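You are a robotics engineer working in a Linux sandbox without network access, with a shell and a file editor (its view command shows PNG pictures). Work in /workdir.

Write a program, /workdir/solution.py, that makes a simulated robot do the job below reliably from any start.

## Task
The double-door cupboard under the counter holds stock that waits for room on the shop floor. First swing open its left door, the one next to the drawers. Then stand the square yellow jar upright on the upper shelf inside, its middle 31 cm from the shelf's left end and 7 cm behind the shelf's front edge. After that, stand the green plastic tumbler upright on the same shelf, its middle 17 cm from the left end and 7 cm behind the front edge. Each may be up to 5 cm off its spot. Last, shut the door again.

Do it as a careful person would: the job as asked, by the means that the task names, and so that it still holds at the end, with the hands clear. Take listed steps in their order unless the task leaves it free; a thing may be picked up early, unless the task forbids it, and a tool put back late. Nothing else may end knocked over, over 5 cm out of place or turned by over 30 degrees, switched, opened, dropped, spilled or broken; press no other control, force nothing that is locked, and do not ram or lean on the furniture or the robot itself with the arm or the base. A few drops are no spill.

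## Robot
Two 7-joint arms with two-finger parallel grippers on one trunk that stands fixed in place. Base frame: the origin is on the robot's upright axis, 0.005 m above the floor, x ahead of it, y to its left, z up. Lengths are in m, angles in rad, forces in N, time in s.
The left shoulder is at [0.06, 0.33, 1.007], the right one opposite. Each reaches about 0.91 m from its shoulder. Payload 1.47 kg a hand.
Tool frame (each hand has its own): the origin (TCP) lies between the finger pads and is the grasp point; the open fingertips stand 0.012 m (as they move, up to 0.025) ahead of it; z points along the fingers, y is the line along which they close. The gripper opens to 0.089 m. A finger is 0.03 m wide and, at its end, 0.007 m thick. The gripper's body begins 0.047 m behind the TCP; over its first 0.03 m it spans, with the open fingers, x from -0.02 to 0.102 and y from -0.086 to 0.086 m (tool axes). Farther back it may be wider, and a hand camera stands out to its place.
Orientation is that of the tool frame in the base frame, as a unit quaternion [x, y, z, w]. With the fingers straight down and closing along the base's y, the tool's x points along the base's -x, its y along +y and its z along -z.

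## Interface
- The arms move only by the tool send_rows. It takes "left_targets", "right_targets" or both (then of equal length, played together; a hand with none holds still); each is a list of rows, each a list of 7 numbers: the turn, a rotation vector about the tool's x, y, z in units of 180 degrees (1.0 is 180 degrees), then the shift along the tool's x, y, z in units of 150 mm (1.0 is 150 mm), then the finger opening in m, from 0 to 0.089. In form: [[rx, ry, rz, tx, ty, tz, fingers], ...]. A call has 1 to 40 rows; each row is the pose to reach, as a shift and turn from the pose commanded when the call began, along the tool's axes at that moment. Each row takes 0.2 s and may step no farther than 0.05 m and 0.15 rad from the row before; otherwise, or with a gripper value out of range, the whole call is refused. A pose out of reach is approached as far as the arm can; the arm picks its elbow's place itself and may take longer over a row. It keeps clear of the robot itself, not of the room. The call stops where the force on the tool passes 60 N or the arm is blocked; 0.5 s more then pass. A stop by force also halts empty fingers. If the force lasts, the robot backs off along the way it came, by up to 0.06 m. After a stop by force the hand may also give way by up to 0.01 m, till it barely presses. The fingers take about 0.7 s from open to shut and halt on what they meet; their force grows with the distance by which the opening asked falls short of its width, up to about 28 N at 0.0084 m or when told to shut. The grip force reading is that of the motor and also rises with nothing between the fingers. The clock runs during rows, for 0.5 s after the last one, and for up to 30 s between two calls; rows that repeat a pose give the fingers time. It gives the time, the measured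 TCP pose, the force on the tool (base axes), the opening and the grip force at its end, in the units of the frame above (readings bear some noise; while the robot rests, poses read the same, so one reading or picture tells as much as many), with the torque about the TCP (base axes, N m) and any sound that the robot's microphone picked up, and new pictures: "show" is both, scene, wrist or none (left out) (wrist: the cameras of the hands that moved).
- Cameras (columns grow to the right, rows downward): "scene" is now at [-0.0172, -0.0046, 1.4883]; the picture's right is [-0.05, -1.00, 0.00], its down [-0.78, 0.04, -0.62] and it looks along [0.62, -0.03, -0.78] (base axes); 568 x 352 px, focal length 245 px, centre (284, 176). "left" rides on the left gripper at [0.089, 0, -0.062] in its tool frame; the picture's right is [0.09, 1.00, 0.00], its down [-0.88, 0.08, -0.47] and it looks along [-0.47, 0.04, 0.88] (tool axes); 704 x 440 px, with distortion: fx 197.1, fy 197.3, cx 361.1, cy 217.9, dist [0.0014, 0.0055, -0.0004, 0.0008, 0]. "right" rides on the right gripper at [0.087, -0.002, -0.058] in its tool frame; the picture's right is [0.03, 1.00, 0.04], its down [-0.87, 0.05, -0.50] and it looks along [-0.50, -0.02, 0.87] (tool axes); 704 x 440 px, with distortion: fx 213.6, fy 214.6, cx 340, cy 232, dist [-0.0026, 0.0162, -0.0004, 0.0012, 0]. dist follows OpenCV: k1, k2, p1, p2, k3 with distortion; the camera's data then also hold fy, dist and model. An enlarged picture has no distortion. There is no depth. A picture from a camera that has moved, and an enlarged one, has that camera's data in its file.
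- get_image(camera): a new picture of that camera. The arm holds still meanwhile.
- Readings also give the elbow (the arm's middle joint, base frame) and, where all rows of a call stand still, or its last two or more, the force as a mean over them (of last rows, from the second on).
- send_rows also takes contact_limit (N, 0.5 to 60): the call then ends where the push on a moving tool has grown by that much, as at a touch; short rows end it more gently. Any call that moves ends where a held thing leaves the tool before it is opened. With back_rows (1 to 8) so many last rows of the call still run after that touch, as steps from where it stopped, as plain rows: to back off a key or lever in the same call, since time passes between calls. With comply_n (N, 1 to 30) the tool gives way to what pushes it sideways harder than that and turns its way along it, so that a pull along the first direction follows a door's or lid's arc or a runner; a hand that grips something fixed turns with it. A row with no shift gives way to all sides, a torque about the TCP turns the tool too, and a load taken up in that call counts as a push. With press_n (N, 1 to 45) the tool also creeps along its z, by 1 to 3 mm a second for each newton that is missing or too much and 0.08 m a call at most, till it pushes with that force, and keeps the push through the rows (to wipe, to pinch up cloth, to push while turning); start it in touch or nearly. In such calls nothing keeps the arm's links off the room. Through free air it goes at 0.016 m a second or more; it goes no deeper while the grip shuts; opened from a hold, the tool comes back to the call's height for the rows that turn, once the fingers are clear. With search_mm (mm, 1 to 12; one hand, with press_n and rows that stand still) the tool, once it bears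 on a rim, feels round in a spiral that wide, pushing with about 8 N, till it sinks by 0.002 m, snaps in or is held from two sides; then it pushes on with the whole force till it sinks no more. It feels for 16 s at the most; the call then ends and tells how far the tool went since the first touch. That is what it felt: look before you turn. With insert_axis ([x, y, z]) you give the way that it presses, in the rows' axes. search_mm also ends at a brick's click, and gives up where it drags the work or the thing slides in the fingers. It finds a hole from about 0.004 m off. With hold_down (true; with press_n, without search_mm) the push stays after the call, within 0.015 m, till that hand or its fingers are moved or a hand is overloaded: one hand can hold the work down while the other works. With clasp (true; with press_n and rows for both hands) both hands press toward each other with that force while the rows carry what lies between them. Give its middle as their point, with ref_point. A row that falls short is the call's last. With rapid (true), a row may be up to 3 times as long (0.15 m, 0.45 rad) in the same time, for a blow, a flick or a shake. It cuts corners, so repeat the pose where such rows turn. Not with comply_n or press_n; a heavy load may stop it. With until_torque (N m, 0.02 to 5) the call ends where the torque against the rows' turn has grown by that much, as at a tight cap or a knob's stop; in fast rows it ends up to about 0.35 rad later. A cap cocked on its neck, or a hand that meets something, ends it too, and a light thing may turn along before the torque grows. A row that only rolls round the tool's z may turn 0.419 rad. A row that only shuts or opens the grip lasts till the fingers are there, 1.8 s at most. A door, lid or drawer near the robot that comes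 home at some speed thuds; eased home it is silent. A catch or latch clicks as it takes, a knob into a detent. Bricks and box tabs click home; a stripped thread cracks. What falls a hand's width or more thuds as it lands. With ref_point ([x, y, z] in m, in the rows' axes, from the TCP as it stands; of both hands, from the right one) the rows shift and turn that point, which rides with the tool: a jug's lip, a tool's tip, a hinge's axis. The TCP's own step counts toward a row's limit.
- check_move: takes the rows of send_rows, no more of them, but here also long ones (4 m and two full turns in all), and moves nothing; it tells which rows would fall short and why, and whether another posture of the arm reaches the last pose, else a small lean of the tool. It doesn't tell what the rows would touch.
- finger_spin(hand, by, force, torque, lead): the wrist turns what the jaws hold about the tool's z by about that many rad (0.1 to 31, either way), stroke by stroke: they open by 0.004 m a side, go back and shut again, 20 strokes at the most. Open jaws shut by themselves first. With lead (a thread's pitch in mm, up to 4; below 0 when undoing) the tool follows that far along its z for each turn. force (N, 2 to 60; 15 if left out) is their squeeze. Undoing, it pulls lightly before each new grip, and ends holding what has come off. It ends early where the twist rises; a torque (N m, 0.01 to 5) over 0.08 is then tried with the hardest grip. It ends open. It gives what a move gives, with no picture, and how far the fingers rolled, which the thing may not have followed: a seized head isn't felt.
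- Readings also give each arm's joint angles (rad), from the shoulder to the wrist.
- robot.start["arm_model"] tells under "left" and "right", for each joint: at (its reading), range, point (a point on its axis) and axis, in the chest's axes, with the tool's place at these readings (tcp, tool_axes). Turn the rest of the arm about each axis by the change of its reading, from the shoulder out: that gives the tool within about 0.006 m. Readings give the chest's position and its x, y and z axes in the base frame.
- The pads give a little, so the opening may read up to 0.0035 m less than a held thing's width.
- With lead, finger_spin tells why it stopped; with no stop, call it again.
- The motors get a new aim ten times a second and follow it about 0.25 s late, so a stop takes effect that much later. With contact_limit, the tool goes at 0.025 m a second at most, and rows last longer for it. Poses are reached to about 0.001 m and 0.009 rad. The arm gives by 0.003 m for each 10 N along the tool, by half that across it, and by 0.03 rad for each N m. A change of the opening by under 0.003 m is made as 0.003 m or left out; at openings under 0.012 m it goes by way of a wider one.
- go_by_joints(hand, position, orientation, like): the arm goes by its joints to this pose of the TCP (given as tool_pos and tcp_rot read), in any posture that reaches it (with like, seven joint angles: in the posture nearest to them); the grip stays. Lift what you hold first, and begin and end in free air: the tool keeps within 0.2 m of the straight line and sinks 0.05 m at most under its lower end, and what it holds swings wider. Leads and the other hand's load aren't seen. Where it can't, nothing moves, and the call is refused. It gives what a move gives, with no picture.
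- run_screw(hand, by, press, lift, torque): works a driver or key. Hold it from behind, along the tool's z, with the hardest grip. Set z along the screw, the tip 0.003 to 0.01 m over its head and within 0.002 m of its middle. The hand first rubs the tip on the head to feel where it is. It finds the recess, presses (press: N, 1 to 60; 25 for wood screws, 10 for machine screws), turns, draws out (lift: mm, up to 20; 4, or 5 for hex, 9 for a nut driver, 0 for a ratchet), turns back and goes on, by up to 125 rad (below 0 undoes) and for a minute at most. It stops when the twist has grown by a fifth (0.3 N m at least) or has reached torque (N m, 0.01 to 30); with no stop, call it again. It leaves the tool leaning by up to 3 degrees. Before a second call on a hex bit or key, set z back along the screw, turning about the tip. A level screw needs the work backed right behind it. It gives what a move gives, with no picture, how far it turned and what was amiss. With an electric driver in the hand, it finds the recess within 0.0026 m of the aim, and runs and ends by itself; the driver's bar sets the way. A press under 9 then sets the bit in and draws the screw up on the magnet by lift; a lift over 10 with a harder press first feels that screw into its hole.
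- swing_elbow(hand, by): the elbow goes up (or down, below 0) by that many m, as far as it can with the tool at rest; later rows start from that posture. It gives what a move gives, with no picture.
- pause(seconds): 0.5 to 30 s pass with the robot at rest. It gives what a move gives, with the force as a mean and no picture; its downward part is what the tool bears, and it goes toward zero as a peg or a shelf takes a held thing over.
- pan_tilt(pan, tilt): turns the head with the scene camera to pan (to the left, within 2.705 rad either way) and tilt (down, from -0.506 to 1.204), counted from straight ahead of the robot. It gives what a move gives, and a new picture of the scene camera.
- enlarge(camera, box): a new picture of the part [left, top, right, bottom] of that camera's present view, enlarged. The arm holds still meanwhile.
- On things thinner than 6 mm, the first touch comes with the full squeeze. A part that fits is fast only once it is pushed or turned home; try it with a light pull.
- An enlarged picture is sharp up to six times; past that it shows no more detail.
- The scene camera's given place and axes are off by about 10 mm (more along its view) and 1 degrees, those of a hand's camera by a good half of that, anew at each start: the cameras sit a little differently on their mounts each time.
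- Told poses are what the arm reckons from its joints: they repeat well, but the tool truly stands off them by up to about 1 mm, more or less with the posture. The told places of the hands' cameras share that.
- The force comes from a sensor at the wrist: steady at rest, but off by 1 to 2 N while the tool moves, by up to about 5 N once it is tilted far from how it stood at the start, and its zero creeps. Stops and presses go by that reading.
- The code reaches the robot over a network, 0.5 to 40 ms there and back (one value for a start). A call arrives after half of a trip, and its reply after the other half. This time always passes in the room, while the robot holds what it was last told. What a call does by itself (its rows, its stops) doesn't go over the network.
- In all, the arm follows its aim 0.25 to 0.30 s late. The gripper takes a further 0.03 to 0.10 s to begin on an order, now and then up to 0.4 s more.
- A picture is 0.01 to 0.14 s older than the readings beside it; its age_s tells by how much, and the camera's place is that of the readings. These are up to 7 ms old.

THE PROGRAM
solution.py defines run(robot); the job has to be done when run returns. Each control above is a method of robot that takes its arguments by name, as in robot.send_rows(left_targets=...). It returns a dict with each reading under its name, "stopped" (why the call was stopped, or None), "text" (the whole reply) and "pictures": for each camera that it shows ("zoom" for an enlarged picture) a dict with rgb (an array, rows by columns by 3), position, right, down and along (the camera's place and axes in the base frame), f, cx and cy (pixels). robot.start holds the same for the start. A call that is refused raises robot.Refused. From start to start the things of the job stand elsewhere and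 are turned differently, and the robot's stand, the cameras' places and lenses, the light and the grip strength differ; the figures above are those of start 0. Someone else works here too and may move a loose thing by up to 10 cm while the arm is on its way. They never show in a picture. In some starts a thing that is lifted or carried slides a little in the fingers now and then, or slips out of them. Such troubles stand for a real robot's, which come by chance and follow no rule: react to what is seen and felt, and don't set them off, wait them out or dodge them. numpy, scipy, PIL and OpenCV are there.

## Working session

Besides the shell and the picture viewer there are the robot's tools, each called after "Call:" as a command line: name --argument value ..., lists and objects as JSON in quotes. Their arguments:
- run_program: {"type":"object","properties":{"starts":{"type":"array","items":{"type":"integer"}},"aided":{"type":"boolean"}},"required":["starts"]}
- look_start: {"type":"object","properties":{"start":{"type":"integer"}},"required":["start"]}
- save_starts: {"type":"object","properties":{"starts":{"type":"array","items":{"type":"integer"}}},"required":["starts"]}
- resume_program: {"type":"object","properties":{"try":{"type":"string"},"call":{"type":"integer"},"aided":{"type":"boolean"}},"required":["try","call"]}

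Start 0 reads:
t: 0.0
left_tool_pos: [0.3741, 0.1158, 1.1822]
left_tcp_rot: [0.001, 1.0, 0.001, -0.001]
left_contact_force: [0.0, 0.0, 0.0]
left_ft_torque: [0.0, 0.0, 0.0]
left_opening: 0.0889
left_finger_force: 0.1
left_joint angles: [0.92, -0.269, -0.255, 1.686, -0.068, 1.717, -2.477]
left_elbow: [0.0529, 0.3609, 1.3031]
right_tool_pos: [0.3108, -0.2382, 1.1965]
right_tcp_rot: [0.0, 1.0, 0.0, 0.0]
right_contact_force: [0.0, 0.0, 0.0]
right_ft_torque: [0.0, 0.0, 0.0]
right_opening: 0.0889
right_finger_force: 0.1
right_joint angles: [1.19, -0.705, -0.428, 1.883, -0.29, 1.904, -2.382]
right_elbow: [0.0231, -0.4809, 1.2611]
chest position: [0.0, -0.0, 1.0071]
chest axes: [[1.0, -0.0003, 0.0], [0.0003, 1.0, 0.0], [0.0, 0.0, 1.0]]
head pan, tilt: [-0.054, 0.899]
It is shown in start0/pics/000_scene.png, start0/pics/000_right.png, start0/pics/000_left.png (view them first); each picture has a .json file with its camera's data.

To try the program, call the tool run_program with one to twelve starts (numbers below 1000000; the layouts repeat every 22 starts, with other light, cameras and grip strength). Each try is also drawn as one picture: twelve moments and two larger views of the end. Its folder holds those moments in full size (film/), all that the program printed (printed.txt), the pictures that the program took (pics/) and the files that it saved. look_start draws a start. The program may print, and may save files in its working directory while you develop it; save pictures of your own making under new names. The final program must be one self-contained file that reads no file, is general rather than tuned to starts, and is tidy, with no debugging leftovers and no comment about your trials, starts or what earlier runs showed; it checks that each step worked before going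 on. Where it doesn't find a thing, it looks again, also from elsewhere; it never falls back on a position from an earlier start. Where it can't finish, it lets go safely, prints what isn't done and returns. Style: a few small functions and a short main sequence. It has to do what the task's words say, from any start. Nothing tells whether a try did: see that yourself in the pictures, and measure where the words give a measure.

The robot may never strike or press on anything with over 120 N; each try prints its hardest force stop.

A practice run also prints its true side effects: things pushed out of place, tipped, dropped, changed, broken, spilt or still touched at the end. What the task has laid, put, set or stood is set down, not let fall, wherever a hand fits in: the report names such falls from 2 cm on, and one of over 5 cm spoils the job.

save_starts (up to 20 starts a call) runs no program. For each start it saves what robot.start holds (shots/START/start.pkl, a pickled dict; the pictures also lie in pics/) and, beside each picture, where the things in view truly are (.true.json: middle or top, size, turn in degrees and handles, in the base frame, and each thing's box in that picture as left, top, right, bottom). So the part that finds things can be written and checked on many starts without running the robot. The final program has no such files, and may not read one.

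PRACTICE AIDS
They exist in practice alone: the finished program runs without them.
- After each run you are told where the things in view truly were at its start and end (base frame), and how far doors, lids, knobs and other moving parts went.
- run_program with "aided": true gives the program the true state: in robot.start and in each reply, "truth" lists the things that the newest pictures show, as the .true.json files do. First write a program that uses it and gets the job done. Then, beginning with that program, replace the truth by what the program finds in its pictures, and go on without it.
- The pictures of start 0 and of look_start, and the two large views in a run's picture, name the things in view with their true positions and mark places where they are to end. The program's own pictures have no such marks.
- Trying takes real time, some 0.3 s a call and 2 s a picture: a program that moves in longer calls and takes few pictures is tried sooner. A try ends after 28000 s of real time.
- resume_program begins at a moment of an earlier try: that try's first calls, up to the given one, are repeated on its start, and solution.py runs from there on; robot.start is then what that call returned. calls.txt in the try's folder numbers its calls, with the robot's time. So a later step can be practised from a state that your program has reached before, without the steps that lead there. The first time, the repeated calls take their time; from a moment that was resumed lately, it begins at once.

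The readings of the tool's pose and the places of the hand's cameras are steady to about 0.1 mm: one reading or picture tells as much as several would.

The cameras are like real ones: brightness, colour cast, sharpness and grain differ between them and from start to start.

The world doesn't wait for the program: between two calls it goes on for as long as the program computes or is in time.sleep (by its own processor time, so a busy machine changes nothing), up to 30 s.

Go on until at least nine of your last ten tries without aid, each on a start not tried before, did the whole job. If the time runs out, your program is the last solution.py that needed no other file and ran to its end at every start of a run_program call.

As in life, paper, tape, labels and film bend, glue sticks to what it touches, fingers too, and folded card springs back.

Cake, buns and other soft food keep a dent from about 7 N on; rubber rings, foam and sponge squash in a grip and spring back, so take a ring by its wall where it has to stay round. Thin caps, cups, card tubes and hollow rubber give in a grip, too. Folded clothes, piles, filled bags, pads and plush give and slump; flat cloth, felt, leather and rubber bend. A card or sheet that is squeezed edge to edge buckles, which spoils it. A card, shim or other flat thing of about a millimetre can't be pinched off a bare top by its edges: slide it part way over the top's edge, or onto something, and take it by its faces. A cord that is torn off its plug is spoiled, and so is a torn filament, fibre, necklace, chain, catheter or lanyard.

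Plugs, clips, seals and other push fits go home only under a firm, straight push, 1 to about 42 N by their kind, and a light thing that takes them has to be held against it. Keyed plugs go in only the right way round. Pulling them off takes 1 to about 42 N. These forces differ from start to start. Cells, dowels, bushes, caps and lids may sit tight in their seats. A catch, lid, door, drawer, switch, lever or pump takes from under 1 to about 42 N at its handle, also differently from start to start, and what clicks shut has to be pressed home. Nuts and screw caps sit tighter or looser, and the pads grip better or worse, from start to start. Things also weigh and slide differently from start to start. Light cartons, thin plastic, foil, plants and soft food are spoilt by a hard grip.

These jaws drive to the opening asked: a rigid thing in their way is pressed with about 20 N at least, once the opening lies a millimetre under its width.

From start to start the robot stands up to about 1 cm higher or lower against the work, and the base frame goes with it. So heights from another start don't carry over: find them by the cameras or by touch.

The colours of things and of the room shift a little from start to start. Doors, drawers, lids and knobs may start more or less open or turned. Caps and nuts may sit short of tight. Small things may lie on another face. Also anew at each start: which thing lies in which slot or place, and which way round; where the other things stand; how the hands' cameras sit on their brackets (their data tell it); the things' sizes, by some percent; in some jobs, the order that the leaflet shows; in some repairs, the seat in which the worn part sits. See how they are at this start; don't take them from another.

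```bash
cd /workdir && ls -laR . | head -60 && cat start0/pics/*.json && nproc && free -g && python3 -V
```

```text
.:
total 16
drwxr-xr-x  4 agent agent 4096 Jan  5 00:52 .
drwxr-xr-x 22 root  root  4096 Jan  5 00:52 ..
drwxr-xr-x  2 agent agent 4096 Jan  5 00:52 pics
drwxr-xr-x  3 agent agent 4096 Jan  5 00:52 start0

./pics:
total 8
drwxr-xr-x 2 agent agent 4096 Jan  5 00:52 .
drwxr-xr-x 4 agent agent 4096 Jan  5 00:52 ..

./start0:
total 12
drwxr-xr-x 3 agent agent 4096 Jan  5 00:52 .
drwxr-xr-x 4 agent agent 4096 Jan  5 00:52 ..
drwxr-xr-x 2 agent agent 4096 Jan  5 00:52 pics

./start0/pics:
total 1008
drwxr-xr-x 2 agent agent   4096 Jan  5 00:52 .
drwxr-xr-x 3 agent agent   4096 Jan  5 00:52 ..
-rw-r--r-- 1 agent agent    274 Jan  1  1970 000_left.json
-rw-r--r-- 1 agent agent 384436 Jan  1  1970 000_left.png
-rw-r--r-- 1 agent agent    279 Jan  1  1970 000_right.json
-rw-r--r-- 1 agent agent 341907 Jan  1  1970 000_right.png
-rw-r--r-- 1 agent agent    199 Jan  1  1970 000_scene.json
-rw-r--r-- 1 agent agent 281435 Jan  1  1970 000_scene.png
{"position": [0.2859, 0.1162, 1.2444], "right": [-0.0923, 0.9957, 0.0016], "down": [0.878, 0.0806, 0.472], "along": [0.4698, 0.0449, -0.8817], "f": 197.1, "cx": 361.1, "cy": 217.9, "fy": 197.3, "dist": [0.0014, 0.0055, -0.0004, 0.0008, 0], "model": "radial", "age_s": 0.111}{"position": [0.2228, -0.2391, 1.255], "right": [-0.0299, 0.9986, -0.0447], "down": [0.8661, 0.0482, 0.4977], "along": [0.4991, -0.0239, -0.8662], "f": 213.6, "cx": 340.0, "cy": 232.0, "fy": 214.6, "dist": [-0.0026, 0.0162, -0.0004, 0.0012, 0], "model": "radial", "age_s": 0.123}{"position": [-0.0172, -0.0046, 1.4883], "right": [-0.0538, -0.9986, 0.0], "down": [-0.782, 0.0421, -0.6219], "along": [0.621, -0.0335, -0.7831], "f": 245.2, "cx": 284.0, "cy": 176.0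, "age_s": 0.099}2
               total        used        free      shared  buff/cache   available
Mem:               3           0           3           0           0           3
Swap:              0           0           0
Python 3.13.15
```

View /workdir/start0/pics/000_scene.png

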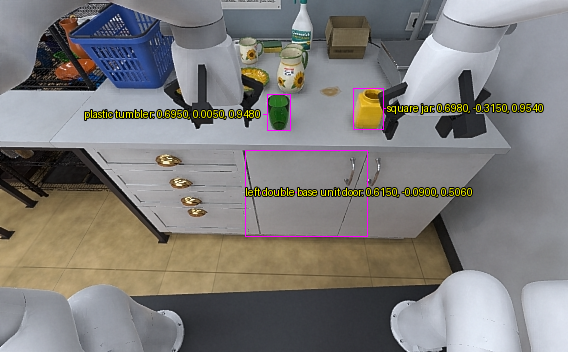

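View /workdir/start0/pics/000_right.png

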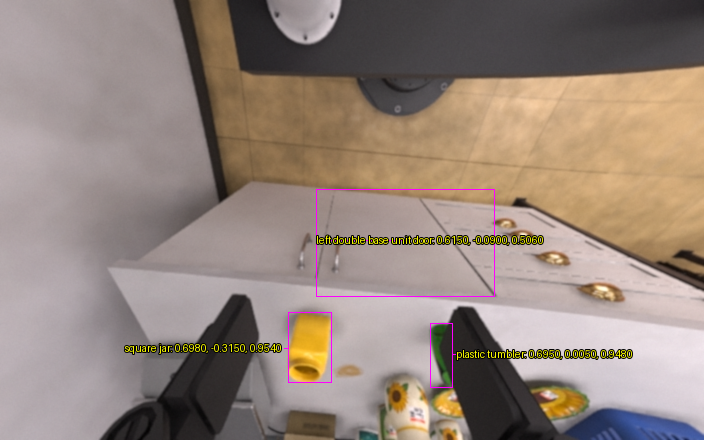

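View /workdir/start0/pics/000_left.png

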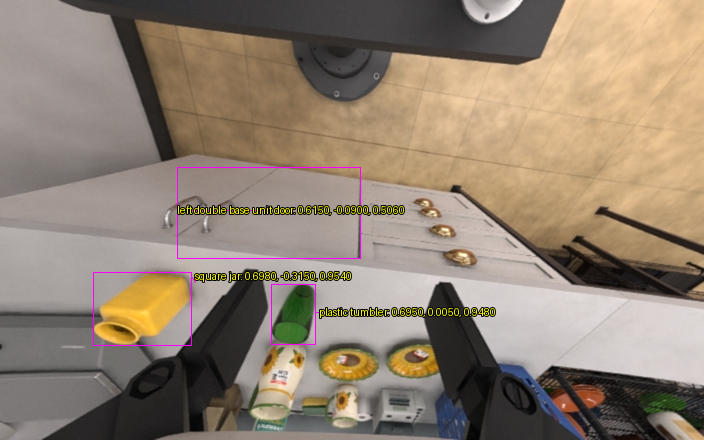

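Call:
save_starts --starts '[0,1,2,3,4,5,6,7,8,9,10,11]'

```text
shots/0: start.pkl, pics/000_scene.true.json, pics/000_right.true.json, pics/000_left.true.json
shots/1: start.pkl, pics/000_scene.true.json, pics/000_right.true.json, pics/000_left.true.json
shots/2: start.pkl, pics/000_scene.true.json, pics/000_right.true.json, pics/000_left.true.json
shots/3: start.pkl, pics/000_scene.true.json, pics/000_right.true.json, pics/000_left.true.json
shots/4: start.pkl, pics/000_scene.true.json, pics/000_right.true.json, pics/000_left.true.json
shots/5: start.pkl, pics/000_scene.true.json, pics/000_right.true.json, pics/000_left.true.json
shots/6: start.pkl, pics/000_scene.true.json, pics/000_right.true.json, pics/000_left.true.json
shots/7: start.pkl, pics/000_scene.true.json, pics/000_right.true.json, pics/000_left.true.json
shots/8: start.pkl, pics/000_scene.true.json, pics/000_right.true.json, pics/000_left.true.json
shots/9: start.pkl, pics/000_scene.true.json, pics/000_right.true.json, pics/000_left.true.json
shots/10: start.pkl, pics/000_scene.true.json, pics/000_right.true.json, pics/000_left.true.json
shots/11: start.pkl, pics/000_scene.true.json, pics/000_right.true.json, pics/000_left.true.json
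```

Call:
look_start --start 1

```text
t: 0.0
left_tool_pos: [0.3735, 0.1193, 1.1436]
left_tcp_rot: [-0.001, 1.0, 0.001, 0.0]
left_contact_force: [0.0, 0.0, 0.0]
left_ft_torque: [0.0, 0.0, 0.0]
left_opening: 0.0888
left_finger_force: 0.1
left_joint angles: [0.955, -0.319, -0.284, 1.841, -0.089, 1.609, -2.461]
left_elbow: [0.0461, 0.3748, 1.301]
right_tool_pos: [0.3529, -0.1707, 1.1754]
right_tcp_rot: [0.0, 1.0, 0.0, 0.0]
right_contact_force: [0.0, 0.0, 0.0]
right_ft_torque: [0.0, 0.0, 0.0]
right_opening: 0.0888
right_finger_force: 0.0
right_joint angles: [1.108, -0.471, -0.412, 1.838, -0.185, 1.738, -2.435]
right_elbow: [0.0389, -0.4203, 1.29]
chest position: [-0.0001, 0.0001, 1.0071]
chest axes: [[1.0, 0.0003, 0.0], [-0.0003, 1.0, 0.0], [0.0, 0.0, 1.0]]
head pan, tilt: [-0.113, 0.906]
pictures: runs/002_start1/pics/000_scene.png, runs/002_start1/pics/000_right.png, runs/002_start1/pics/000_left.png
```

```bash
cd /workdir && cat shots/0/pics/000_scene.true.json; echo; cat shots/1/pics/000_scene.true.json; echo; python3 -c "
import pickle
d=pickle.load(open('shots/0/start.pkl','rb'))
for k,v in d.items():
    if k=='pictures':
        for c,p in v.items(): print(c,{a:(b if a!='rgb' else b.shape) for a,b in p.items()})
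    else: print(k,repr(v))
"; pip list 2>/dev/null
```

```text
{"time_s": 0.0, "things": [{"name": "left double base unit door", "centre": [0.615, -0.09, 0.506], "handles": [[0.555, -0.264, 0.742]], "moves": "turns", "axis": [0.0, 0.0, -1.0], "pivot": [0.621, 0.135, 0.505], "now": 0.0, "shut_open": [0.0, 108.0], "box": [245, 150, 367, 236]}, {"name": "square jar", "centre": [0.698, -0.315, 0.954], "size": [0.084, 0.084, 0.118], "yaw": -97.0, "tilt": 0, "foot_top_z": [0.895, 1.013], "box": [353, 88, 383, 129]}, {"name": "plastic tumbler", "centre": [0.695, 0.005, 0.948], "size": [0.077, 0.073, 0.105], "yaw": -4.0, "tilt": 0, "foot_top_z": [0.895, 1.0], "box": [267, 94, 290, 130]}]}
{"time_s": 0.0, "things": [{"name": "left double base unit door", "centre": [0.564, -0.063, 0.516], "handles": [[0.415, -0.171, 0.752]], "moves": "turns", "axis": [0.0, 0.0, -1.0], "pivot": [0.697, 0.118, 0.515], "now": 0.0, "shut_open": [0.0, 108.0], "box": [228, 141, 331, 257]}, {"name": "square jar", "centre": [0.673, -0.348, 0.964], "size": [0.082, 0.082, 0.117], "yaw": -33.0, "tilt": 0, "foot_top_z": [0.905, 1.022], "box": [333, 113, 353, 131]}, {"name": "plastic tumbler", "centre": [0.706, -0.002, 0.963], "size": [0.077, 0.074, 0.117], "yaw": -82.0, "tilt": 0, "foot_top_z": [0.905, 1.022], "box": [242, 93, 265, 130]}]}
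stopped None
text 't: 0.0\nleft_tool_pos: [0.3741, 0.1158, 1.1822]\nleft_tcp_rot: [0.001, 1.0, 0.001, -0.001]\nleft_contact_force: [0.0, 0.0, 0.0]\nleft_ft_torque: [0.0, 0.0, 0.0]\nleft_opening: 0.0889\nleft_finger_force: 0.1\nleft_joint angles: [0.92, -0.269, -0.255, 1.686, -0.068, 1.717, -2.477]\nleft_elbow: [0.0529, 0.3609, 1.3031]\nright_tool_pos: [0.3108, -0.2382, 1.1965]\nright_tcp_rot: [0.0, 1.0, 0.0, 0.0]\nright_contact_force: [0.0, 0.0, 0.0]\nright_ft_torque: [0.0, 0.0, 0.0]\nright_opening: 0.0889\nright_finger_force: 0.1\nright_joint angles: [1.19, -0.705, -0.428, 1.883, -0.29, 1.904, -2.382]\nright_elbow: [0.0231, -0.4809, 1.2611]\nchest position: [0.0, -0.0, 1.0071]\nchest axes: [[1.0, -0.0003, 0.0], [0.0003, 1.0, 0.0], [0.0, 0.0, 1.0]]\nhead pan, tilt: [-0.054, 0.899]'
t 0.0
left_tool_pos [0.3741, 0.1158, 1.1822]
left_tcp_rot [0.001, 1.0, 0.001, -0.001]
left_contact_force [0.0, 0.0, 0.0]
left_ft_torque [0.0, 0.0, 0.0]
left_opening 0.0889
left_finger_force 0.1
left_joint angles [0.92, -0.269, -0.255, 1.686, -0.068, 1.717, -2.477]
left_elbow [0.0529, 0.3609, 1.3031]
right_tool_pos [0.3108, -0.2382, 1.1965]
right_tcp_rot [0.0, 1.0, 0.0, 0.0]
right_contact_force [0.0, 0.0, 0.0]
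right_ft_torque [0.0, 0.0, 0.0]
right_opening 0.0889
right_finger_force 0.1
right_joint angles [1.19, -0.705, -0.428, 1.883, -0.29, 1.904, -2.382]
right_elbow [0.0231, -0.4809, 1.2611]
chest position [0.0, -0.0, 1.0071]
chest axes [[1.0, -0.0003, 0.0], [0.0003, 1.0, 0.0], [0.0, 0.0, 1.0]]
head pan, tilt [-0.054, 0.899]
scene {'position': array([-0.0172, -0.0046,  1.4883]), 'right': array([-0.0538, -0.9986,  0.    ]), 'down': array([-0.782 ,  0.0421, -0.6219]), 'along': array([ 0.621 , -0.0335, -0.7831]), 'f': 245.2, 'cx': 284.0, 'cy': 176.0, 'age_s': 0.099, 'rgb': (352, 568, 3)}
right {'position': array([ 0.2228, -0.2391,  1.255 ]), 'right': array([-0.0299,  0.9986, -0.0447]), 'down': array([0.8661, 0.0482, 0.4977]), 'along': array([ 0.4991, -0.0239, -0.8662]), 'f': 213.6, 'cx': 340.0, 'cy': 232.0, 'fy': 214.6, 'dist': array([-0.0026,  0.0162, -0.0004,  0.0012,  0.    ]), 'model': 'radial', 'age_s': 0.123, 'rgb': (440, 704, 3)}
left {'position': array([0.2859, 0.1162, 1.2444]), 'right': array([-0.0923,  0.9957,  0.0016]), 'down': array([0.878 , 0.0806, 0.472 ]), 'along': array([ 0.4698,  0.0449, -0.8817]), 'f': 197.1, 'cx': 361.1, 'cy': 217.9, 'fy': 197.3, 'dist': array([ 0.0014,  0.0055, -0.0004,  0.0008,  0.    ]), 'model': 'radial', 'age_s': 0.111, 'rgb': (440, 704, 3)}
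arm_model {'left': {'at': [0.92066, -0.26808, -0.25464, 1.68529, -0.06772, 1.71758, -2.47732], 'range': [[-3.05433, 3.05433], [-2.02458, 2.05949], [-3.05433, 3.05433], [-0.05236, 3.15905], [-3.05433, 3.05433], [-1.65806, 3.10669], [-3.05433, 3.05433]], 'point': [[0.06, 0.33, 0.0], [0.06, 0.33, 0.0], [0.013, 0.3918, 0.2825], [0.0532, 0.3608, 0.296], [0.3143, 0.1627, 0.422], [0.3143, 0.1627, 0.422], [0.374, 0.1159, 0.3249]], 'axis': [[0.0, 0.0, -1.0], [0.796, 0.6053, 0.0], [0.1604, -0.2109, -0.9643], [0.6234, 0.7791, -0.0667], [-0.7786, 0.6106, -0.1445], [0.6171, 0.7869, 0.0002], [0.0013, -0.0012, 1.0]], 'slides': [False, False, False, False, False, False, False], 'tcp': [0.3738, 0.1161, 0.1751], 'tool_axes': [[-1.0, 0.0008, 0.0013], [0.0008, 1.0, 0.0012], [-0.0013, 0.0012, -1.0]]}, 'right': {'at': [1.19101, -0.70459, -0.4283, 1.88304, -0.28903, 1.90398, -2.3822], 'range': [[-3.05433, 3.05433], [-2.02458, 2.05949], [-3.05433, 3.05433], [-0.05236, 3.15905], [-3.05433, 3.05433], [-1.65806, 3.10669], [-3.05433, 3.05433]], 'point': [[0.06, -0.33, 0.0], [0.06, -0.33, 0.0], [-0.0103, -0.5062, 0.2232], [0.0234, -0.4805, 0.2542], [0.2557, -0.2903, 0.4362], [0.2557, -0.2903, 0.4362], [0.3108, -0.238, 0.3392]], 'axis': [[0.0, 0.0, 1.0], [-0.9288, 0.3707, 0.0], [-0.2401, -0.6015, 0.7619], [-0.7276, 0.6311, 0.269], [0.6853, 0.6509, 0.3266], [-0.6885, 0.7252, -0.0005], [-0.0001, -0.0007, -1.0]], 'slides': [False, False, False, False, False, False, False], 'tcp': [0.3108, -0.2382, 0.1894], 'tool_axes': [[-1.0, 0.0, 0.0001], [0.0, 1.0, -0.0007], [-0.0001, -0.0007, -1.0]]}}
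```

View /workdir/runs/002_start1/pics/000_scene.png

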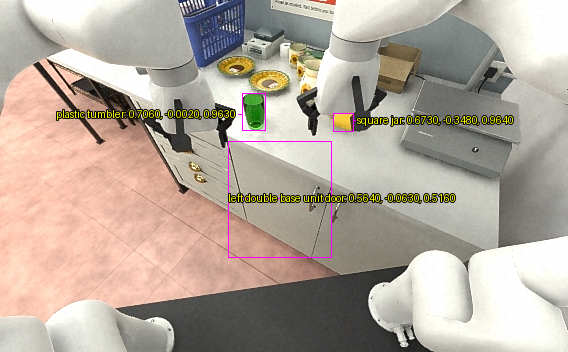

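Call:
save_starts --starts '[12,13,14,15,16,17,18,19,20,21]'

```text
shots/12: start.pkl, pics/000_scene.true.json, pics/000_right.true.json, pics/000_left.true.json
shots/13: start.pkl, pics/000_scene.true.json, pics/000_right.true.json, pics/000_left.true.json
shots/14: start.pkl, pics/000_scene.true.json, pics/000_right.true.json, pics/000_left.true.json
shots/15: start.pkl, pics/000_scene.true.json, pics/000_right.true.json, pics/000_left.true.json
shots/16: start.pkl, pics/000_scene.true.json, pics/000_right.true.json, pics/000_left.true.json
shots/17: start.pkl, pics/000_scene.true.json, pics/000_right.true.json, pics/000_left.true.json
shots/18: start.pkl, pics/000_scene.true.json, pics/000_right.true.json, pics/000_left.true.json
shots/19: start.pkl, pics/000_scene.true.json, pics/000_right.true.json, pics/000_left.true.json
shots/20: start.pkl, pics/000_scene.true.json, pics/000_right.true.json, pics/000_left.true.json
shots/21: start.pkl, pics/000_scene.true.json, pics/000_right.true.json, pics/000_left.true.json
```

```bash
cd /workdir && mkdir -p dev && cat > dev/summ.py <<'E'
import json,pickle,glob,numpy as np,sys
from PIL import Image
ims=[]
for s in range(22):
    T={}
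    for c in ['scene','left','right']:
        for t in json.load(open(f'shots/{s}/pics/000_{c}.true.json'))['things']: T[t['name']]=t
    d=T['left double base unit door']
    p=np.array(d['pivot']);c=np.array(d['centre']);h=np.array(d['handles'][0])
    u=(p-c)[:2]; yaw=np.degrees(np.arctan2(-u[0],u[1]))+1.5
    print(s,'piv',p,'h',h,'yaw %.1f'%yaw,'r %.3f %.3f'%(np.linalg.norm(u),np.linalg.norm((h-p)[:2])),'now',d['now'],d['shut_open'])
    for k,t in T.items():
        if 'door' not in k: print('     ',k,t['centre'],t['size'],t['yaw'],t['foot_top_z'])
    st=pickle.load(open(f'shots/{s}/start.pkl','rb'))
    print('     ',st['left_tool_pos'],st['right_tool_pos'],st['head pan, tilt'],st['pictures']['scene']['f'])
    ims.append(st['pictures']['scene']['rgb'])
ims+= [ims[0]*0]*2
for k in range(2):
    Image.fromarray(np.vstack([np.hstack(ims[12*k+3*r:12*k+3*r+3]) for r in range(4)])).save(f'dev/all{k}.png')
E
python3 dev/summ.py
```

```text
0 piv [0.621 0.135 0.505] h [ 0.555 -0.264  0.742] yaw -0.0 r 0.225 0.404 now 0.0 [0.0, 108.0]
      square jar [0.698, -0.315, 0.954] [0.084, 0.084, 0.118] -97.0 [0.895, 1.013]
      plastic tumbler [0.695, 0.005, 0.948] [0.077, 0.073, 0.105] -4.0 [0.895, 1.0]
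      [0.3741, 0.1158, 1.1822] [0.3108, -0.2382, 1.1965] [-0.054, 0.899] 245.2
1 piv [0.697 0.118 0.515] h [ 0.415 -0.171  0.752] yaw -34.8 r 0.225 0.404 now 0.0 [0.0, 108.0]
      square jar [0.673, -0.348, 0.964] [0.082, 0.082, 0.117] -33.0 [0.905, 1.022]
      plastic tumbler [0.706, -0.002, 0.963] [0.077, 0.074, 0.117] -82.0 [0.905, 1.022]
      [0.3735, 0.1193, 1.1436] [0.3529, -0.1707, 1.1754] [-0.113, 0.906] 233.1
2 piv [0.783 0.065 0.515] h [ 0.475 -0.196  0.753] yaw -40.2 r 0.224 0.404 now 0.0 [0.0, 108.0]
      square jar [0.758, -0.498, 0.968] [0.083, 0.083, 0.124] -121.0 [0.906, 1.03]
      plastic tumbler [0.683, -0.139, 0.965] [0.076, 0.072, 0.118] 47.0 [0.906, 1.024]
      [0.3793, 0.0986, 1.1741] [0.3147, -0.2326, 1.2121] [-0.103, 0.822] 256.1
3 piv [ 0.807 -0.087  0.51 ] h [ 0.511 -0.362  0.748] yaw -37.7 r 0.225 0.404 now 0.0 [0.0, 108.0]
      square jar [0.681, -0.632, 0.961] [0.079, 0.079, 0.121] 65.0 [0.901, 1.022]
      plastic tumbler [0.735, -0.416, 0.953] [0.082, 0.078, 0.106] 169.0 [0.901, 1.006]
      [0.3211, 0.0061, 1.1939] [0.3325, -0.3656, 1.1417] [-0.469, 0.843] 214.8
4 piv [ 0.776 -0.256  0.516] h [ 0.454 -0.499  0.754] yaw -43.7 r 0.224 0.403 now 0.0 [0.0, 108.0]
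      square jar [0.457, -0.806, 0.969] [0.086, 0.086, 0.124] -152.0 [0.907, 1.031]Traceback (most recent call last):
  File "/workdir/dev/summ.py", line 13, in <module>
    if 'door' not in k: print('     ',k,t['centre'],t['size'],t['yaw'],t['foot_top_z'])
                                        ~^^^^^^^^^^
KeyError: 'centre'
```

```bash
cd /workdir && cat shots/4/pics/*.true.json; sed -i "s/: T\[t\['name'\]\]=t/:\n            if 'centre' in t: T[t['name']]=t/" dev/summ.py && python3 dev/summ.py
```

```text
{"time_s": 0.0, "things": [{"name": "left double base unit door", "centre": [0.617, -0.414, 0.517], "handles": [[0.454, -0.499, 0.754]], "moves": "turns", "axis": [0.0, 0.0, -1.0], "pivot": [0.776, -0.256, 0.516], "now": 0.0, "shut_open": [0.0, 108.0], "box": [111, 161, 300, 307]}, {"name": "square jar", "centre": [0.457, -0.806, 0.969], "size": [0.086, 0.086, 0.124], "yaw": -152.0, "tilt": 0, "foot_top_z": [0.907, 1.031], "box": [-50, 218, 0, 268]}, {"name": "top double base unit shelf", "top": [0.648, -0.778, 0.527], "size": [0.856, 0.524], "yaw": -137.0}, {"name": "plastic tumbler", "centre": [0.644, -0.548, 0.963], "size": [0.076, 0.072, 0.113], "yaw": -31.0, "tilt": 0, "foot_top_z": [0.907, 1.02], "box": [64, 284, 153, 348]}]}{"time_s": 0.0, "things": [{"name": "left double base unit door", "centre": [0.617, -0.414, 0.517], "handles": [[0.454, -0.499, 0.754]], "moves": "turns", "axis": [0.0, 0.0, -1.0], "pivot": [0.776, -0.256, 0.516], "now": 0.0, "shut_open": [0.0, 108.0], "box": [286, 144, 412, 334]}, {"name": "square jar", "centre": [0.457, -0.806, 0.969], "size": [0.086, 0.086, 0.124], "yaw": -152.0, "tilt": 0, "foot_top_z": [0.907, 1.031], "box": [35, 208, 168, 306]}, {"name": "top double base unit shelf", "top": [0.648, -0.778, 0.527], "size": [0.856, 0.524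], "yaw": -137.0}, {"name": "plastic tumbler", "centre": [0.644, -0.548, 0.963], "size": [0.076, 0.072, 0.113], "yaw": -31.0, "tilt": 0, "foot_top_z": [0.907, 1.02], "box": [254, 306, 306, 384]}]}{"time_s": 0.0, "things": [{"name": "left double base unit door", "centre": [0.617, -0.414, 0.517], "handles": [[0.454, -0.499, 0.754]], "moves": "turns", "axis": [0.0, 0.0, -1.0], "pivot": [0.776, -0.256, 0.516], "now": 0.0, "shut_open": [0.0, 108.0], "box": [231, 116, 353, 238]}, {"name": "square jar", "centre": [0.457, -0.806, 0.969], "size": [0.086, 0.086, 0.124], "yaw": -152.0, "tilt": 0, "foot_top_z": [0.907, 1.031]}, {"name": "top double base unit shelf", "top": [0.648, -0.778, 0.527], "size": [0.856, 0.524], "yaw": -137.0}, {"name": "plastic tumbler", "centre": [0.644, -0.548, 0.963], "size": [0.076, 0.072, 0.113], "yaw": -31.0, "tilt": 0, "foot_top_z": [0.907, 1.02], "box": [310, 65, 334, 105]}]}0 piv [0.621 0.135 0.505] h [ 0.555 -0.264  0.742] yaw -0.0 r 0.225 0.404 now 0.0 [0.0, 108.0]
      square jar [0.698, -0.315, 0.954] [0.084, 0.084, 0.118] -97.0 [0.895, 1.013]
      plastic tumbler [0.695, 0.005, 0.948] [0.077, 0.073, 0.105] -4.0 [0.895, 1.0]
      [0.3741, 0.1158, 1.1822] [0.3108, -0.2382, 1.1965] [-0.054, 0.899] 245.2
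1 piv [0.697 0.118 0.515] h [ 0.415 -0.171  0.752] yaw -34.8 r 0.225 0.404 now 0.0 [0.0, 108.0]
      square jar [0.673, -0.348, 0.964] [0.082, 0.082, 0.117] -33.0 [0.905, 1.022]
      plastic tumbler [0.706, -0.002, 0.963] [0.077, 0.074, 0.117] -82.0 [0.905, 1.022]
      [0.3735, 0.1193, 1.1436] [0.3529, -0.1707, 1.1754] [-0.113, 0.906] 233.1
2 piv [0.783 0.065 0.515] h [ 0.475 -0.196  0.753] yaw -40.2 r 0.224 0.404 now 0.0 [0.0, 108.0]
      square jar [0.758, -0.498, 0.968] [0.083, 0.083, 0.124] -121.0 [0.906, 1.03]
      plastic tumbler [0.683, -0.139, 0.965] [0.076, 0.072, 0.118] 47.0 [0.906, 1.024]
      [0.3793, 0.0986, 1.1741] [0.3147, -0.2326, 1.2121] [-0.103, 0.822] 256.1
3 piv [ 0.807 -0.087  0.51 ] h [ 0.511 -0.362  0.748] yaw -37.7 r 0.225 0.404 now 0.0 [0.0, 108.0]
      square jar [0.681, -0.632, 0.961] [0.079, 0.079, 0.121] 65.0 [0.901, 1.022]
      plastic tumbler [0.735, -0.416, 0.953] [0.082, 0.078, 0.106] 169.0 [0.901, 1.006]
      [0.3211, 0.0061, 1.1939] [0.3325, -0.3656, 1.1417] [-0.469, 0.843] 214.8
4 piv [ 0.776 -0.256  0.516] h [ 0.454 -0.499  0.754] yaw -43.7 r 0.224 0.403 now 0.0 [0.0, 108.0]
      square jar [0.457, -0.806, 0.969] [0.086, 0.086, 0.124] -152.0 [0.907, 1.031]
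      plastic tumbler [0.644, -0.548, 0.963] [0.076, 0.072, 0.113] -31.0 [0.907, 1.02]
      [0.3201, -0.0058, 1.197] [0.298, -0.443, 1.1991] [-0.496, 0.883] 269.4
5 piv [ 0.796 -0.056  0.508] h [ 0.49  -0.32   0.746] yaw -39.9 r 0.224 0.404 now 0.0 [0.0, 108.0]
      square jar [0.622, -0.502, 0.958] [0.075, 0.075, 0.119] -142.0 [0.899, 1.018]
      plastic tumbler [0.797, -0.138, 0.952] [0.078, 0.074, 0.108] 119.0 [0.899, 1.006]
      [0.4623, 0.0247, 1.1306] [0.3671, -0.3301, 1.1239] [-0.178, 0.85] 265.3
6 piv [0.666 0.182 0.512] h [ 0.664 -0.222  0.75 ] yaw 9.2 r 0.224 0.404 now 0.0 [0.0, 108.0]
      square jar [0.747, -0.076, 0.966] [0.082, 0.082, 0.126] -152.0 [0.903, 1.029]
      plastic tumbler [0.889, 0.029, 0.958] [0.083, 0.079, 0.11] -172.0 [0.903, 1.013]
      [0.3571, 0.1592, 1.1251] [0.3434, -0.1884, 1.1826] [0.209, 0.958] 219.0
7 piv [0.659 0.407 0.509] h [0.61  0.006 0.746] yaw 2.5 r 0.224 0.404 now 0.0 [0.0, 108.0]
      square jar [0.843, -0.2, 0.956] [0.084, 0.084, 0.114] -96.0 [0.899, 1.013]
      plastic tumbler [0.673, 0.318, 0.958] [0.075, 0.071, 0.117] 32.0 [0.899, 1.016]
      [0.3035, 0.2474, 1.182] [0.3806, -0.0908, 1.1263] [0.082, 0.808] 241.1
8 piv [ 0.771 -0.068  0.505] h [ 0.469 -0.337  0.742] yaw -39.0 r 0.225 0.404 now 0.0 [0.0, 108.0]
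      square jar [0.655, -0.555, 0.951] [0.078, 0.078, 0.111] -73.0 [0.895, 1.006]
      plastic tumbler [0.767, -0.202, 0.946] [0.085, 0.081, 0.102] -100.0 [0.895, 0.998]
      [0.3206, -0.0029, 1.1899] [0.2725, -0.2813, 1.1988] [-0.513, 0.874] 236.7
9 piv [0.664 0.179 0.514] h [ 0.636 -0.224  0.751] yaw 5.6 r 0.225 0.404 now 0.0 [0.0, 108.0]
      square jar [0.88, -0.255, 0.965] [0.079, 0.079, 0.122] -103.0 [0.904, 1.026]
      plastic tumbler [0.844, 0.137, 0.96] [0.078, 0.074, 0.111] -9.0 [0.904, 1.016]
      [0.363, 0.148, 1.2183] [0.3355, -0.2023, 1.1853] [0.309, 0.775] 254.2
10 piv [0.725 0.26  0.519] h [ 0.664 -0.14   0.757] yaw 0.7 r 0.225 0.405 now 0.0 [0.0, 108.0]
      square jar [0.794, -0.389, 0.966] [0.084, 0.084, 0.113] 134.0 [0.91, 1.023]
      plastic tumbler [0.781, 0.019, 0.969] [0.081, 0.077, 0.119] 49.0 [0.91, 1.028]
      [0.3497, 0.1756, 1.1626] [0.3398, -0.1942, 1.194] [-0.012, 0.883] 262.3
11 piv [ 0.762 -0.027  0.51 ] h [ 0.471 -0.307  0.747] yaw -36.6 r 0.224 0.404 now 0.0 [0.0, 108.0]
      square jar [0.617, -0.477, 0.956] [0.082, 0.082, 0.111] 153.0 [0.9, 1.011]
      plastic tumbler [0.766, -0.173, 0.958] [0.086, 0.082, 0.115] 92.0 [0.9, 1.016]
      [0.3913, 0.0142, 1.1384] [0.3059, -0.2445, 1.2043] [-0.19, 0.956] 237.7
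12 piv [ 0.675 -0.28   0.518] h [ 0.39  -0.566  0.755] yaw -35.5 r 0.224 0.404 now 0.0 [0.0, 108.0]
      square jar [0.507, -0.808, 0.965] [0.084, 0.084, 0.113] 130.0 [0.908, 1.022]
      plastic tumbler [0.663, -0.679, 0.96] [0.074, 0.071, 0.103] 22.0 [0.908, 1.011]
      [0.3907, -0.0247, 1.1458] [0.3643, -0.5548, 1.1657] [-0.67, 0.885] 242.1
13 piv [0.861 0.019 0.511] h [ 0.556 -0.246  0.749] yaw -39.7 r 0.225 0.404 now 0.0 [0.0, 108.0]
      square jar [0.536, -0.522, 0.964] [0.078, 0.078, 0.124] -47.0 [0.902, 1.026]
      plastic tumbler [0.661, -0.296, 0.955] [0.078, 0.074, 0.106] 27.0 [0.902, 1.008]
      [0.318, 0.0414, 1.1706] [0.4162, -0.2697, 1.1442] [-0.356, 0.745] 277.2
14 piv [0.644 0.236 0.507] h [ 0.589 -0.165  0.744] yaw 1.5 r 0.225 0.405 now 0.0 [0.0, 108.0]
      square jar [0.734, -0.334, 0.956] [0.077, 0.077, 0.118] -137.0 [0.897, 1.015]
      plastic tumbler [0.775, 0.156, 0.954] [0.08, 0.076, 0.114] 13.0 [0.897, 1.011]
      [0.3637, 0.1455, 1.1217] [0.344, -0.1886, 1.207] [0.147, 0.857] 286.8
15 piv [0.809 0.142 0.506] h [ 0.521 -0.142  0.743] yaw -36.1 r 0.225 0.404 now 0.0 [0.0, 108.0]
      square jar [0.662, -0.284, 0.954] [0.076, 0.076, 0.115] 105.0 [0.896, 1.011]
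      plastic tumbler [0.796, -0.147, 0.95] [0.076, 0.073, 0.107] 31.0 [0.896, 1.003]
      [0.3674, 0.1332, 1.1954] [0.3416, -0.1916, 1.2124] [0.01, 0.822] 268.6
16 piv [0.669 0.197 0.501] h [ 0.596 -0.2    0.739] yaw -1.1 r 0.224 0.404 now 0.0 [0.0, 108.0]
      square jar [0.692, -0.341, 0.948] [0.074, 0.074, 0.113] -51.0 [0.892, 1.005]
      plastic tumbler [0.681, -0.112, 0.95] [0.077, 0.073, 0.118] 20.0 [0.892, 1.009]
      [0.3777, 0.104, 1.182] [0.335, -0.203, 1.1731] [-0.044, 0.799] 287.7
17 piv [ 0.754 -0.105  0.5  ] h [ 0.435 -0.353  0.738] yaw -42.8 r 0.225 0.404 now 0.0 [0.0, 108.0]
      square jar [0.427, -0.482, 0.949] [0.081, 0.081, 0.117] -115.0 [0.891, 1.008]
      plastic tumbler [0.741, -0.162, 0.942] [0.074, 0.071, 0.102] -62.0 [0.891, 0.993]
      [0.3199, -0.0176, 1.1761] [0.3257, -0.3287, 1.1593] [-0.529, 0.827] 243.5
18 piv [0.586 0.385 0.512] h [ 0.519 -0.013  0.749] yaw -0.0 r 0.224 0.404 now 0.0 [0.0, 108.0]
      square jar [0.714, -0.235, 0.963] [0.082, 0.082, 0.121] 165.0 [0.902, 1.023]
      plastic tumbler [0.785, 0.022, 0.961] [0.076, 0.072, 0.118] 86.0 [0.902, 1.02]
      [0.3097, 0.2408, 1.1611] [0.3726, -0.1198, 1.1756] [0.241, 0.942] 235.4
19 piv [0.671 0.157 0.509] h [ 0.656 -0.247  0.747] yaw 7.4 r 0.224 0.404 now 0.0 [0.0, 108.0]
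      square jar [0.785, -0.395, 0.955] [0.08, 0.08, 0.111] -41.0 [0.9, 1.011]
      plastic tumbler [0.828, 0.065, 0.956] [0.077, 0.074, 0.113] 87.0 [0.9, 1.012]
      [0.3773, 0.1048, 1.1705] [0.3455, -0.1848, 1.1484] [-0.215, 0.93] 231.1
20 piv [0.593 0.6   0.51 ] h [0.582 0.197 0.748] yaw 7.9 r 0.224 0.403 now 0.0 [0.0, 108.0]
      square jar [0.813, 0.112, 0.958] [0.087, 0.087, 0.115] -124.0 [0.901, 1.016]
      plastic tumbler [0.915, 0.259, 0.957] [0.078, 0.074, 0.112] -99.0 [0.901, 1.013]
      [0.3297, 0.487, 1.1456] [0.3149, 0.0608, 1.167] [0.393, 0.787] 245.4
21 piv [0.619 0.416 0.506] h [0.58  0.014 0.744] yaw 3.8 r 0.224 0.404 now 0.0 [0.0, 108.0]
      square jar [0.86, -0.032, 0.957] [0.078, 0.078, 0.121] 93.0 [0.897, 1.018]
      plastic tumbler [0.766, 0.389, 0.955] [0.079, 0.076, 0.117] -26.0 [0.897, 1.014]
      [0.4105, 0.3737, 1.1676] [0.3886, -0.0489, 1.1891] [0.173, 0.747] 243.2
```

View /workdir/dev/all0.png

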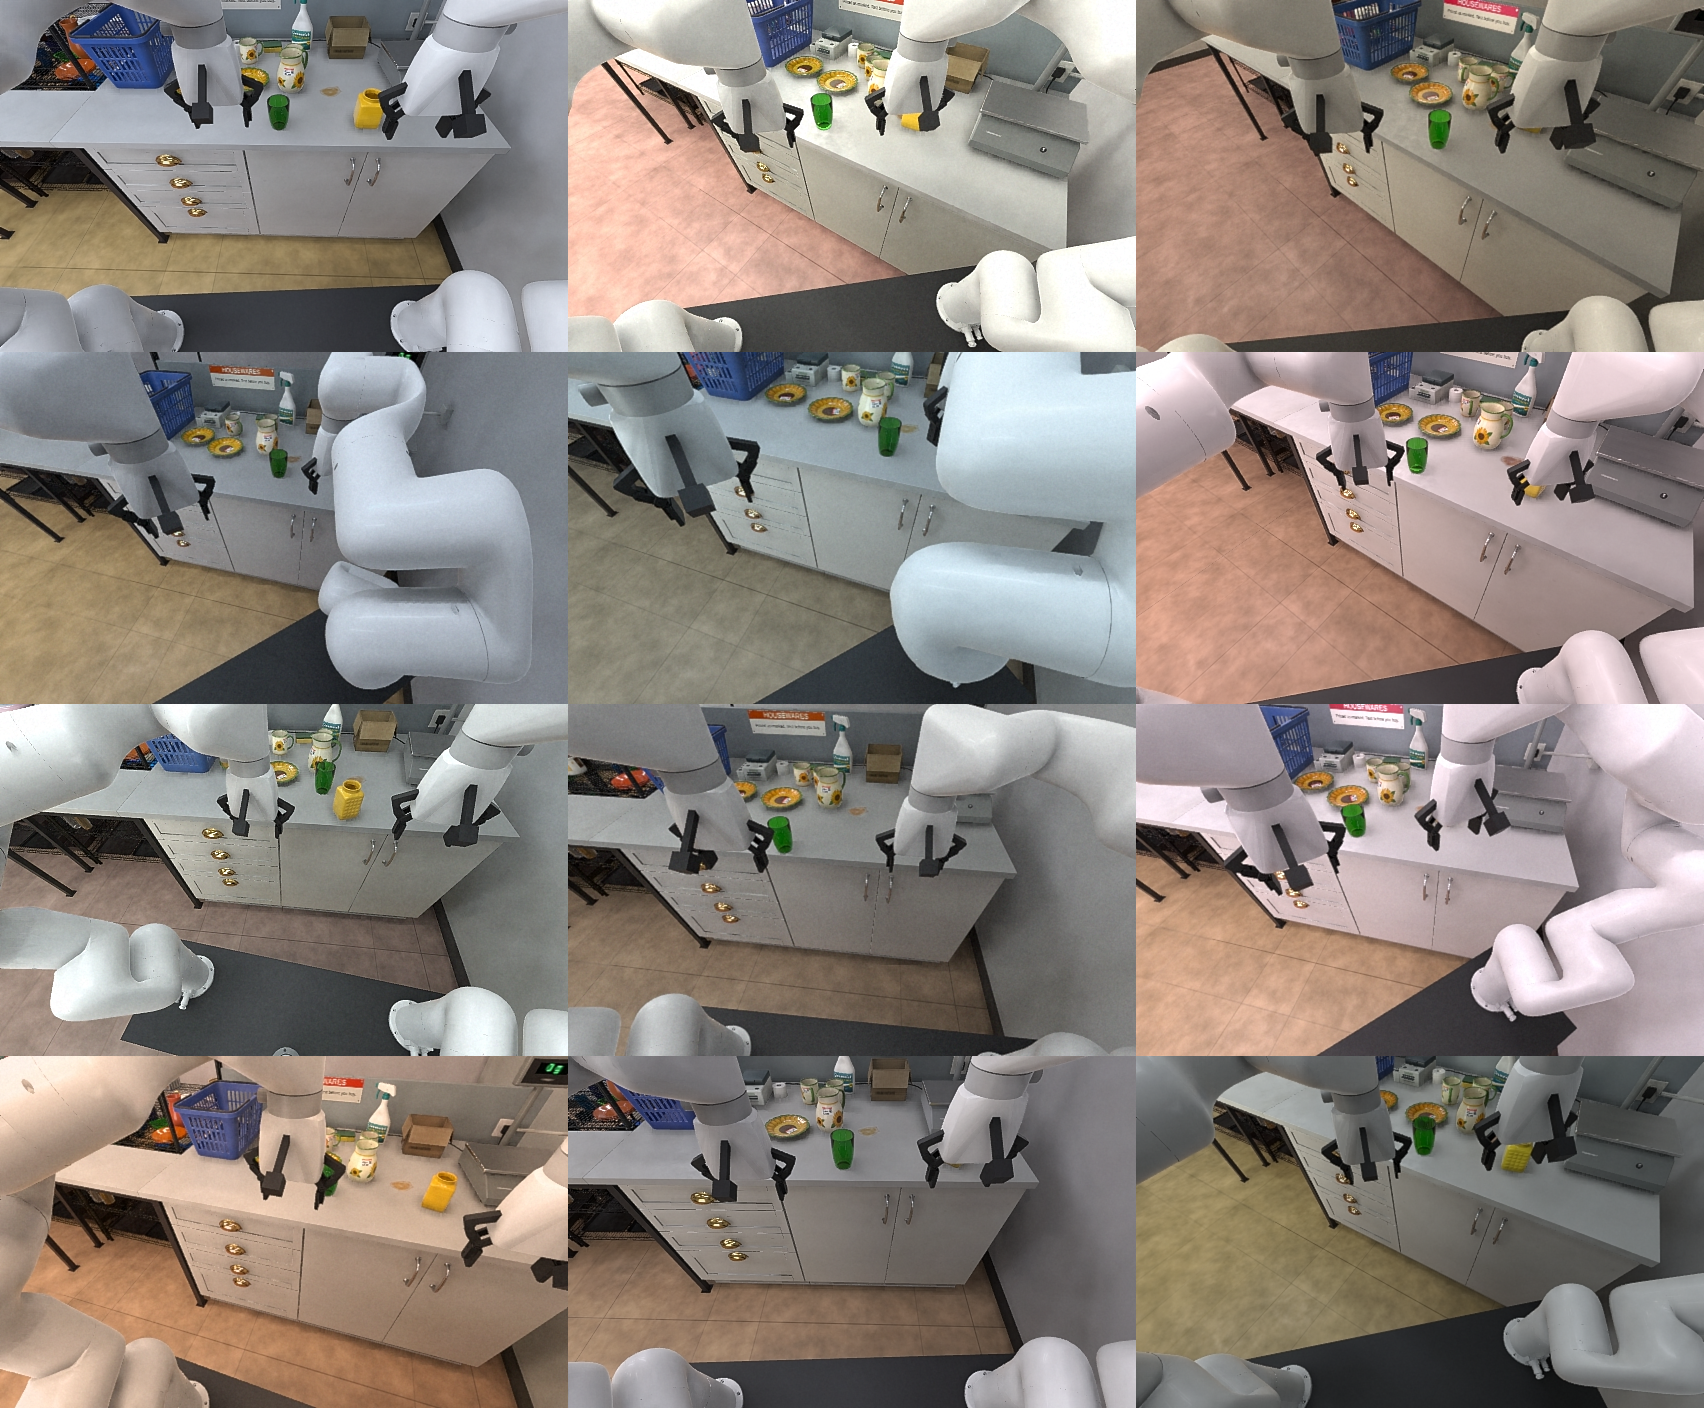

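View /workdir/dev/all1.png

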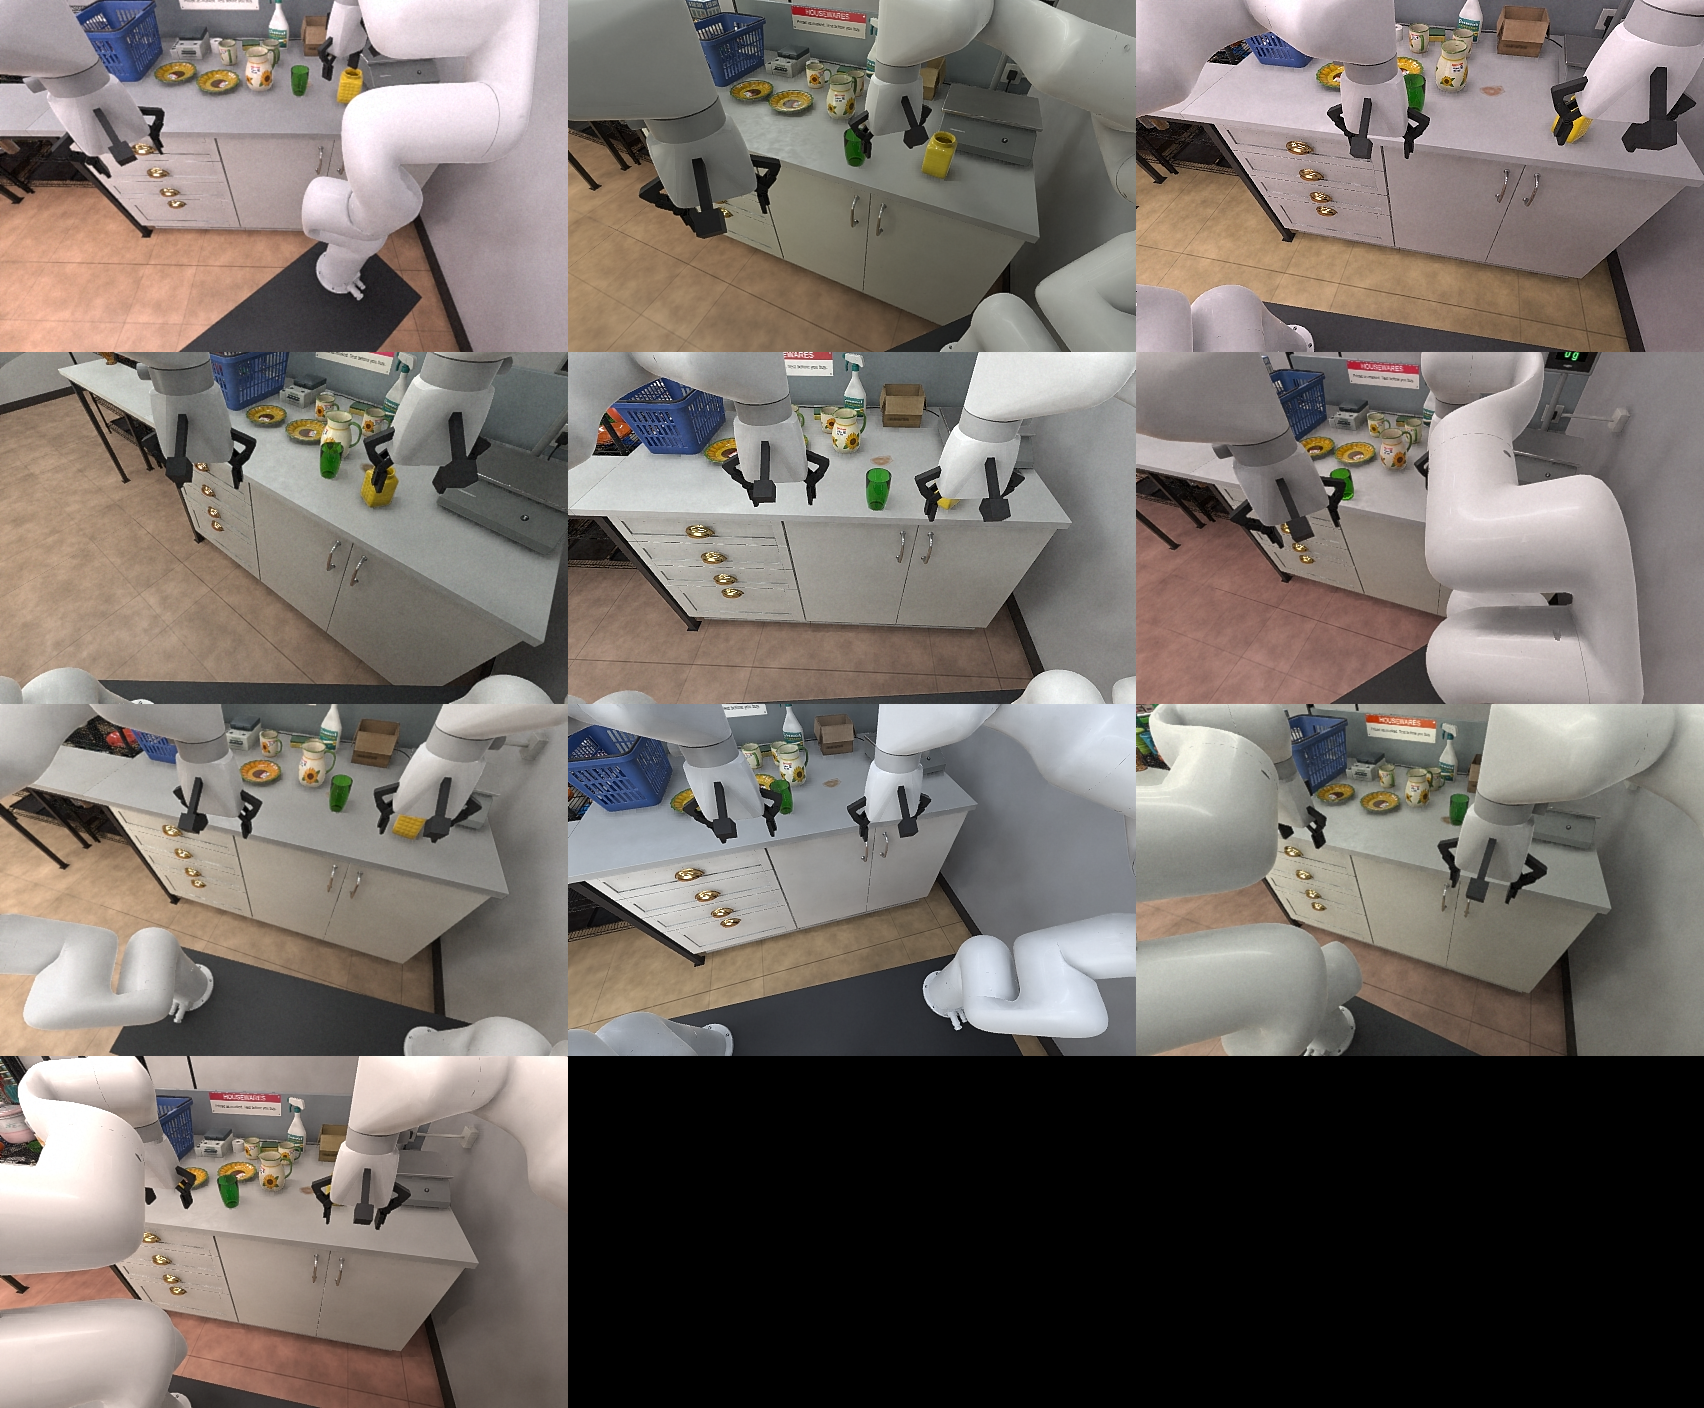

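```bash
cd /workdir && python3 -c "
import json
for s in range(22):
    T={}
    for c in ['scene','left','right']:
        for t in json.load(open(f'shots/{s}/pics/000_{c}.true.json'))['things']:
            if 'centre' not in t: T[t['name']]=t
    print(s,T)
"
```

```text
0 {}
1 {}
2 {}
3 {}
4 {'top double base unit shelf': {'name': 'top double base unit shelf', 'top': [0.648, -0.778, 0.527], 'size': [0.856, 0.524], 'yaw': -137.0}}
5 {}
6 {}
7 {}
8 {}
9 {}
10 {}
11 {}
12 {}
13 {}
14 {}
15 {}
16 {}
17 {}
18 {}
19 {}
20 {}
21 {}
```

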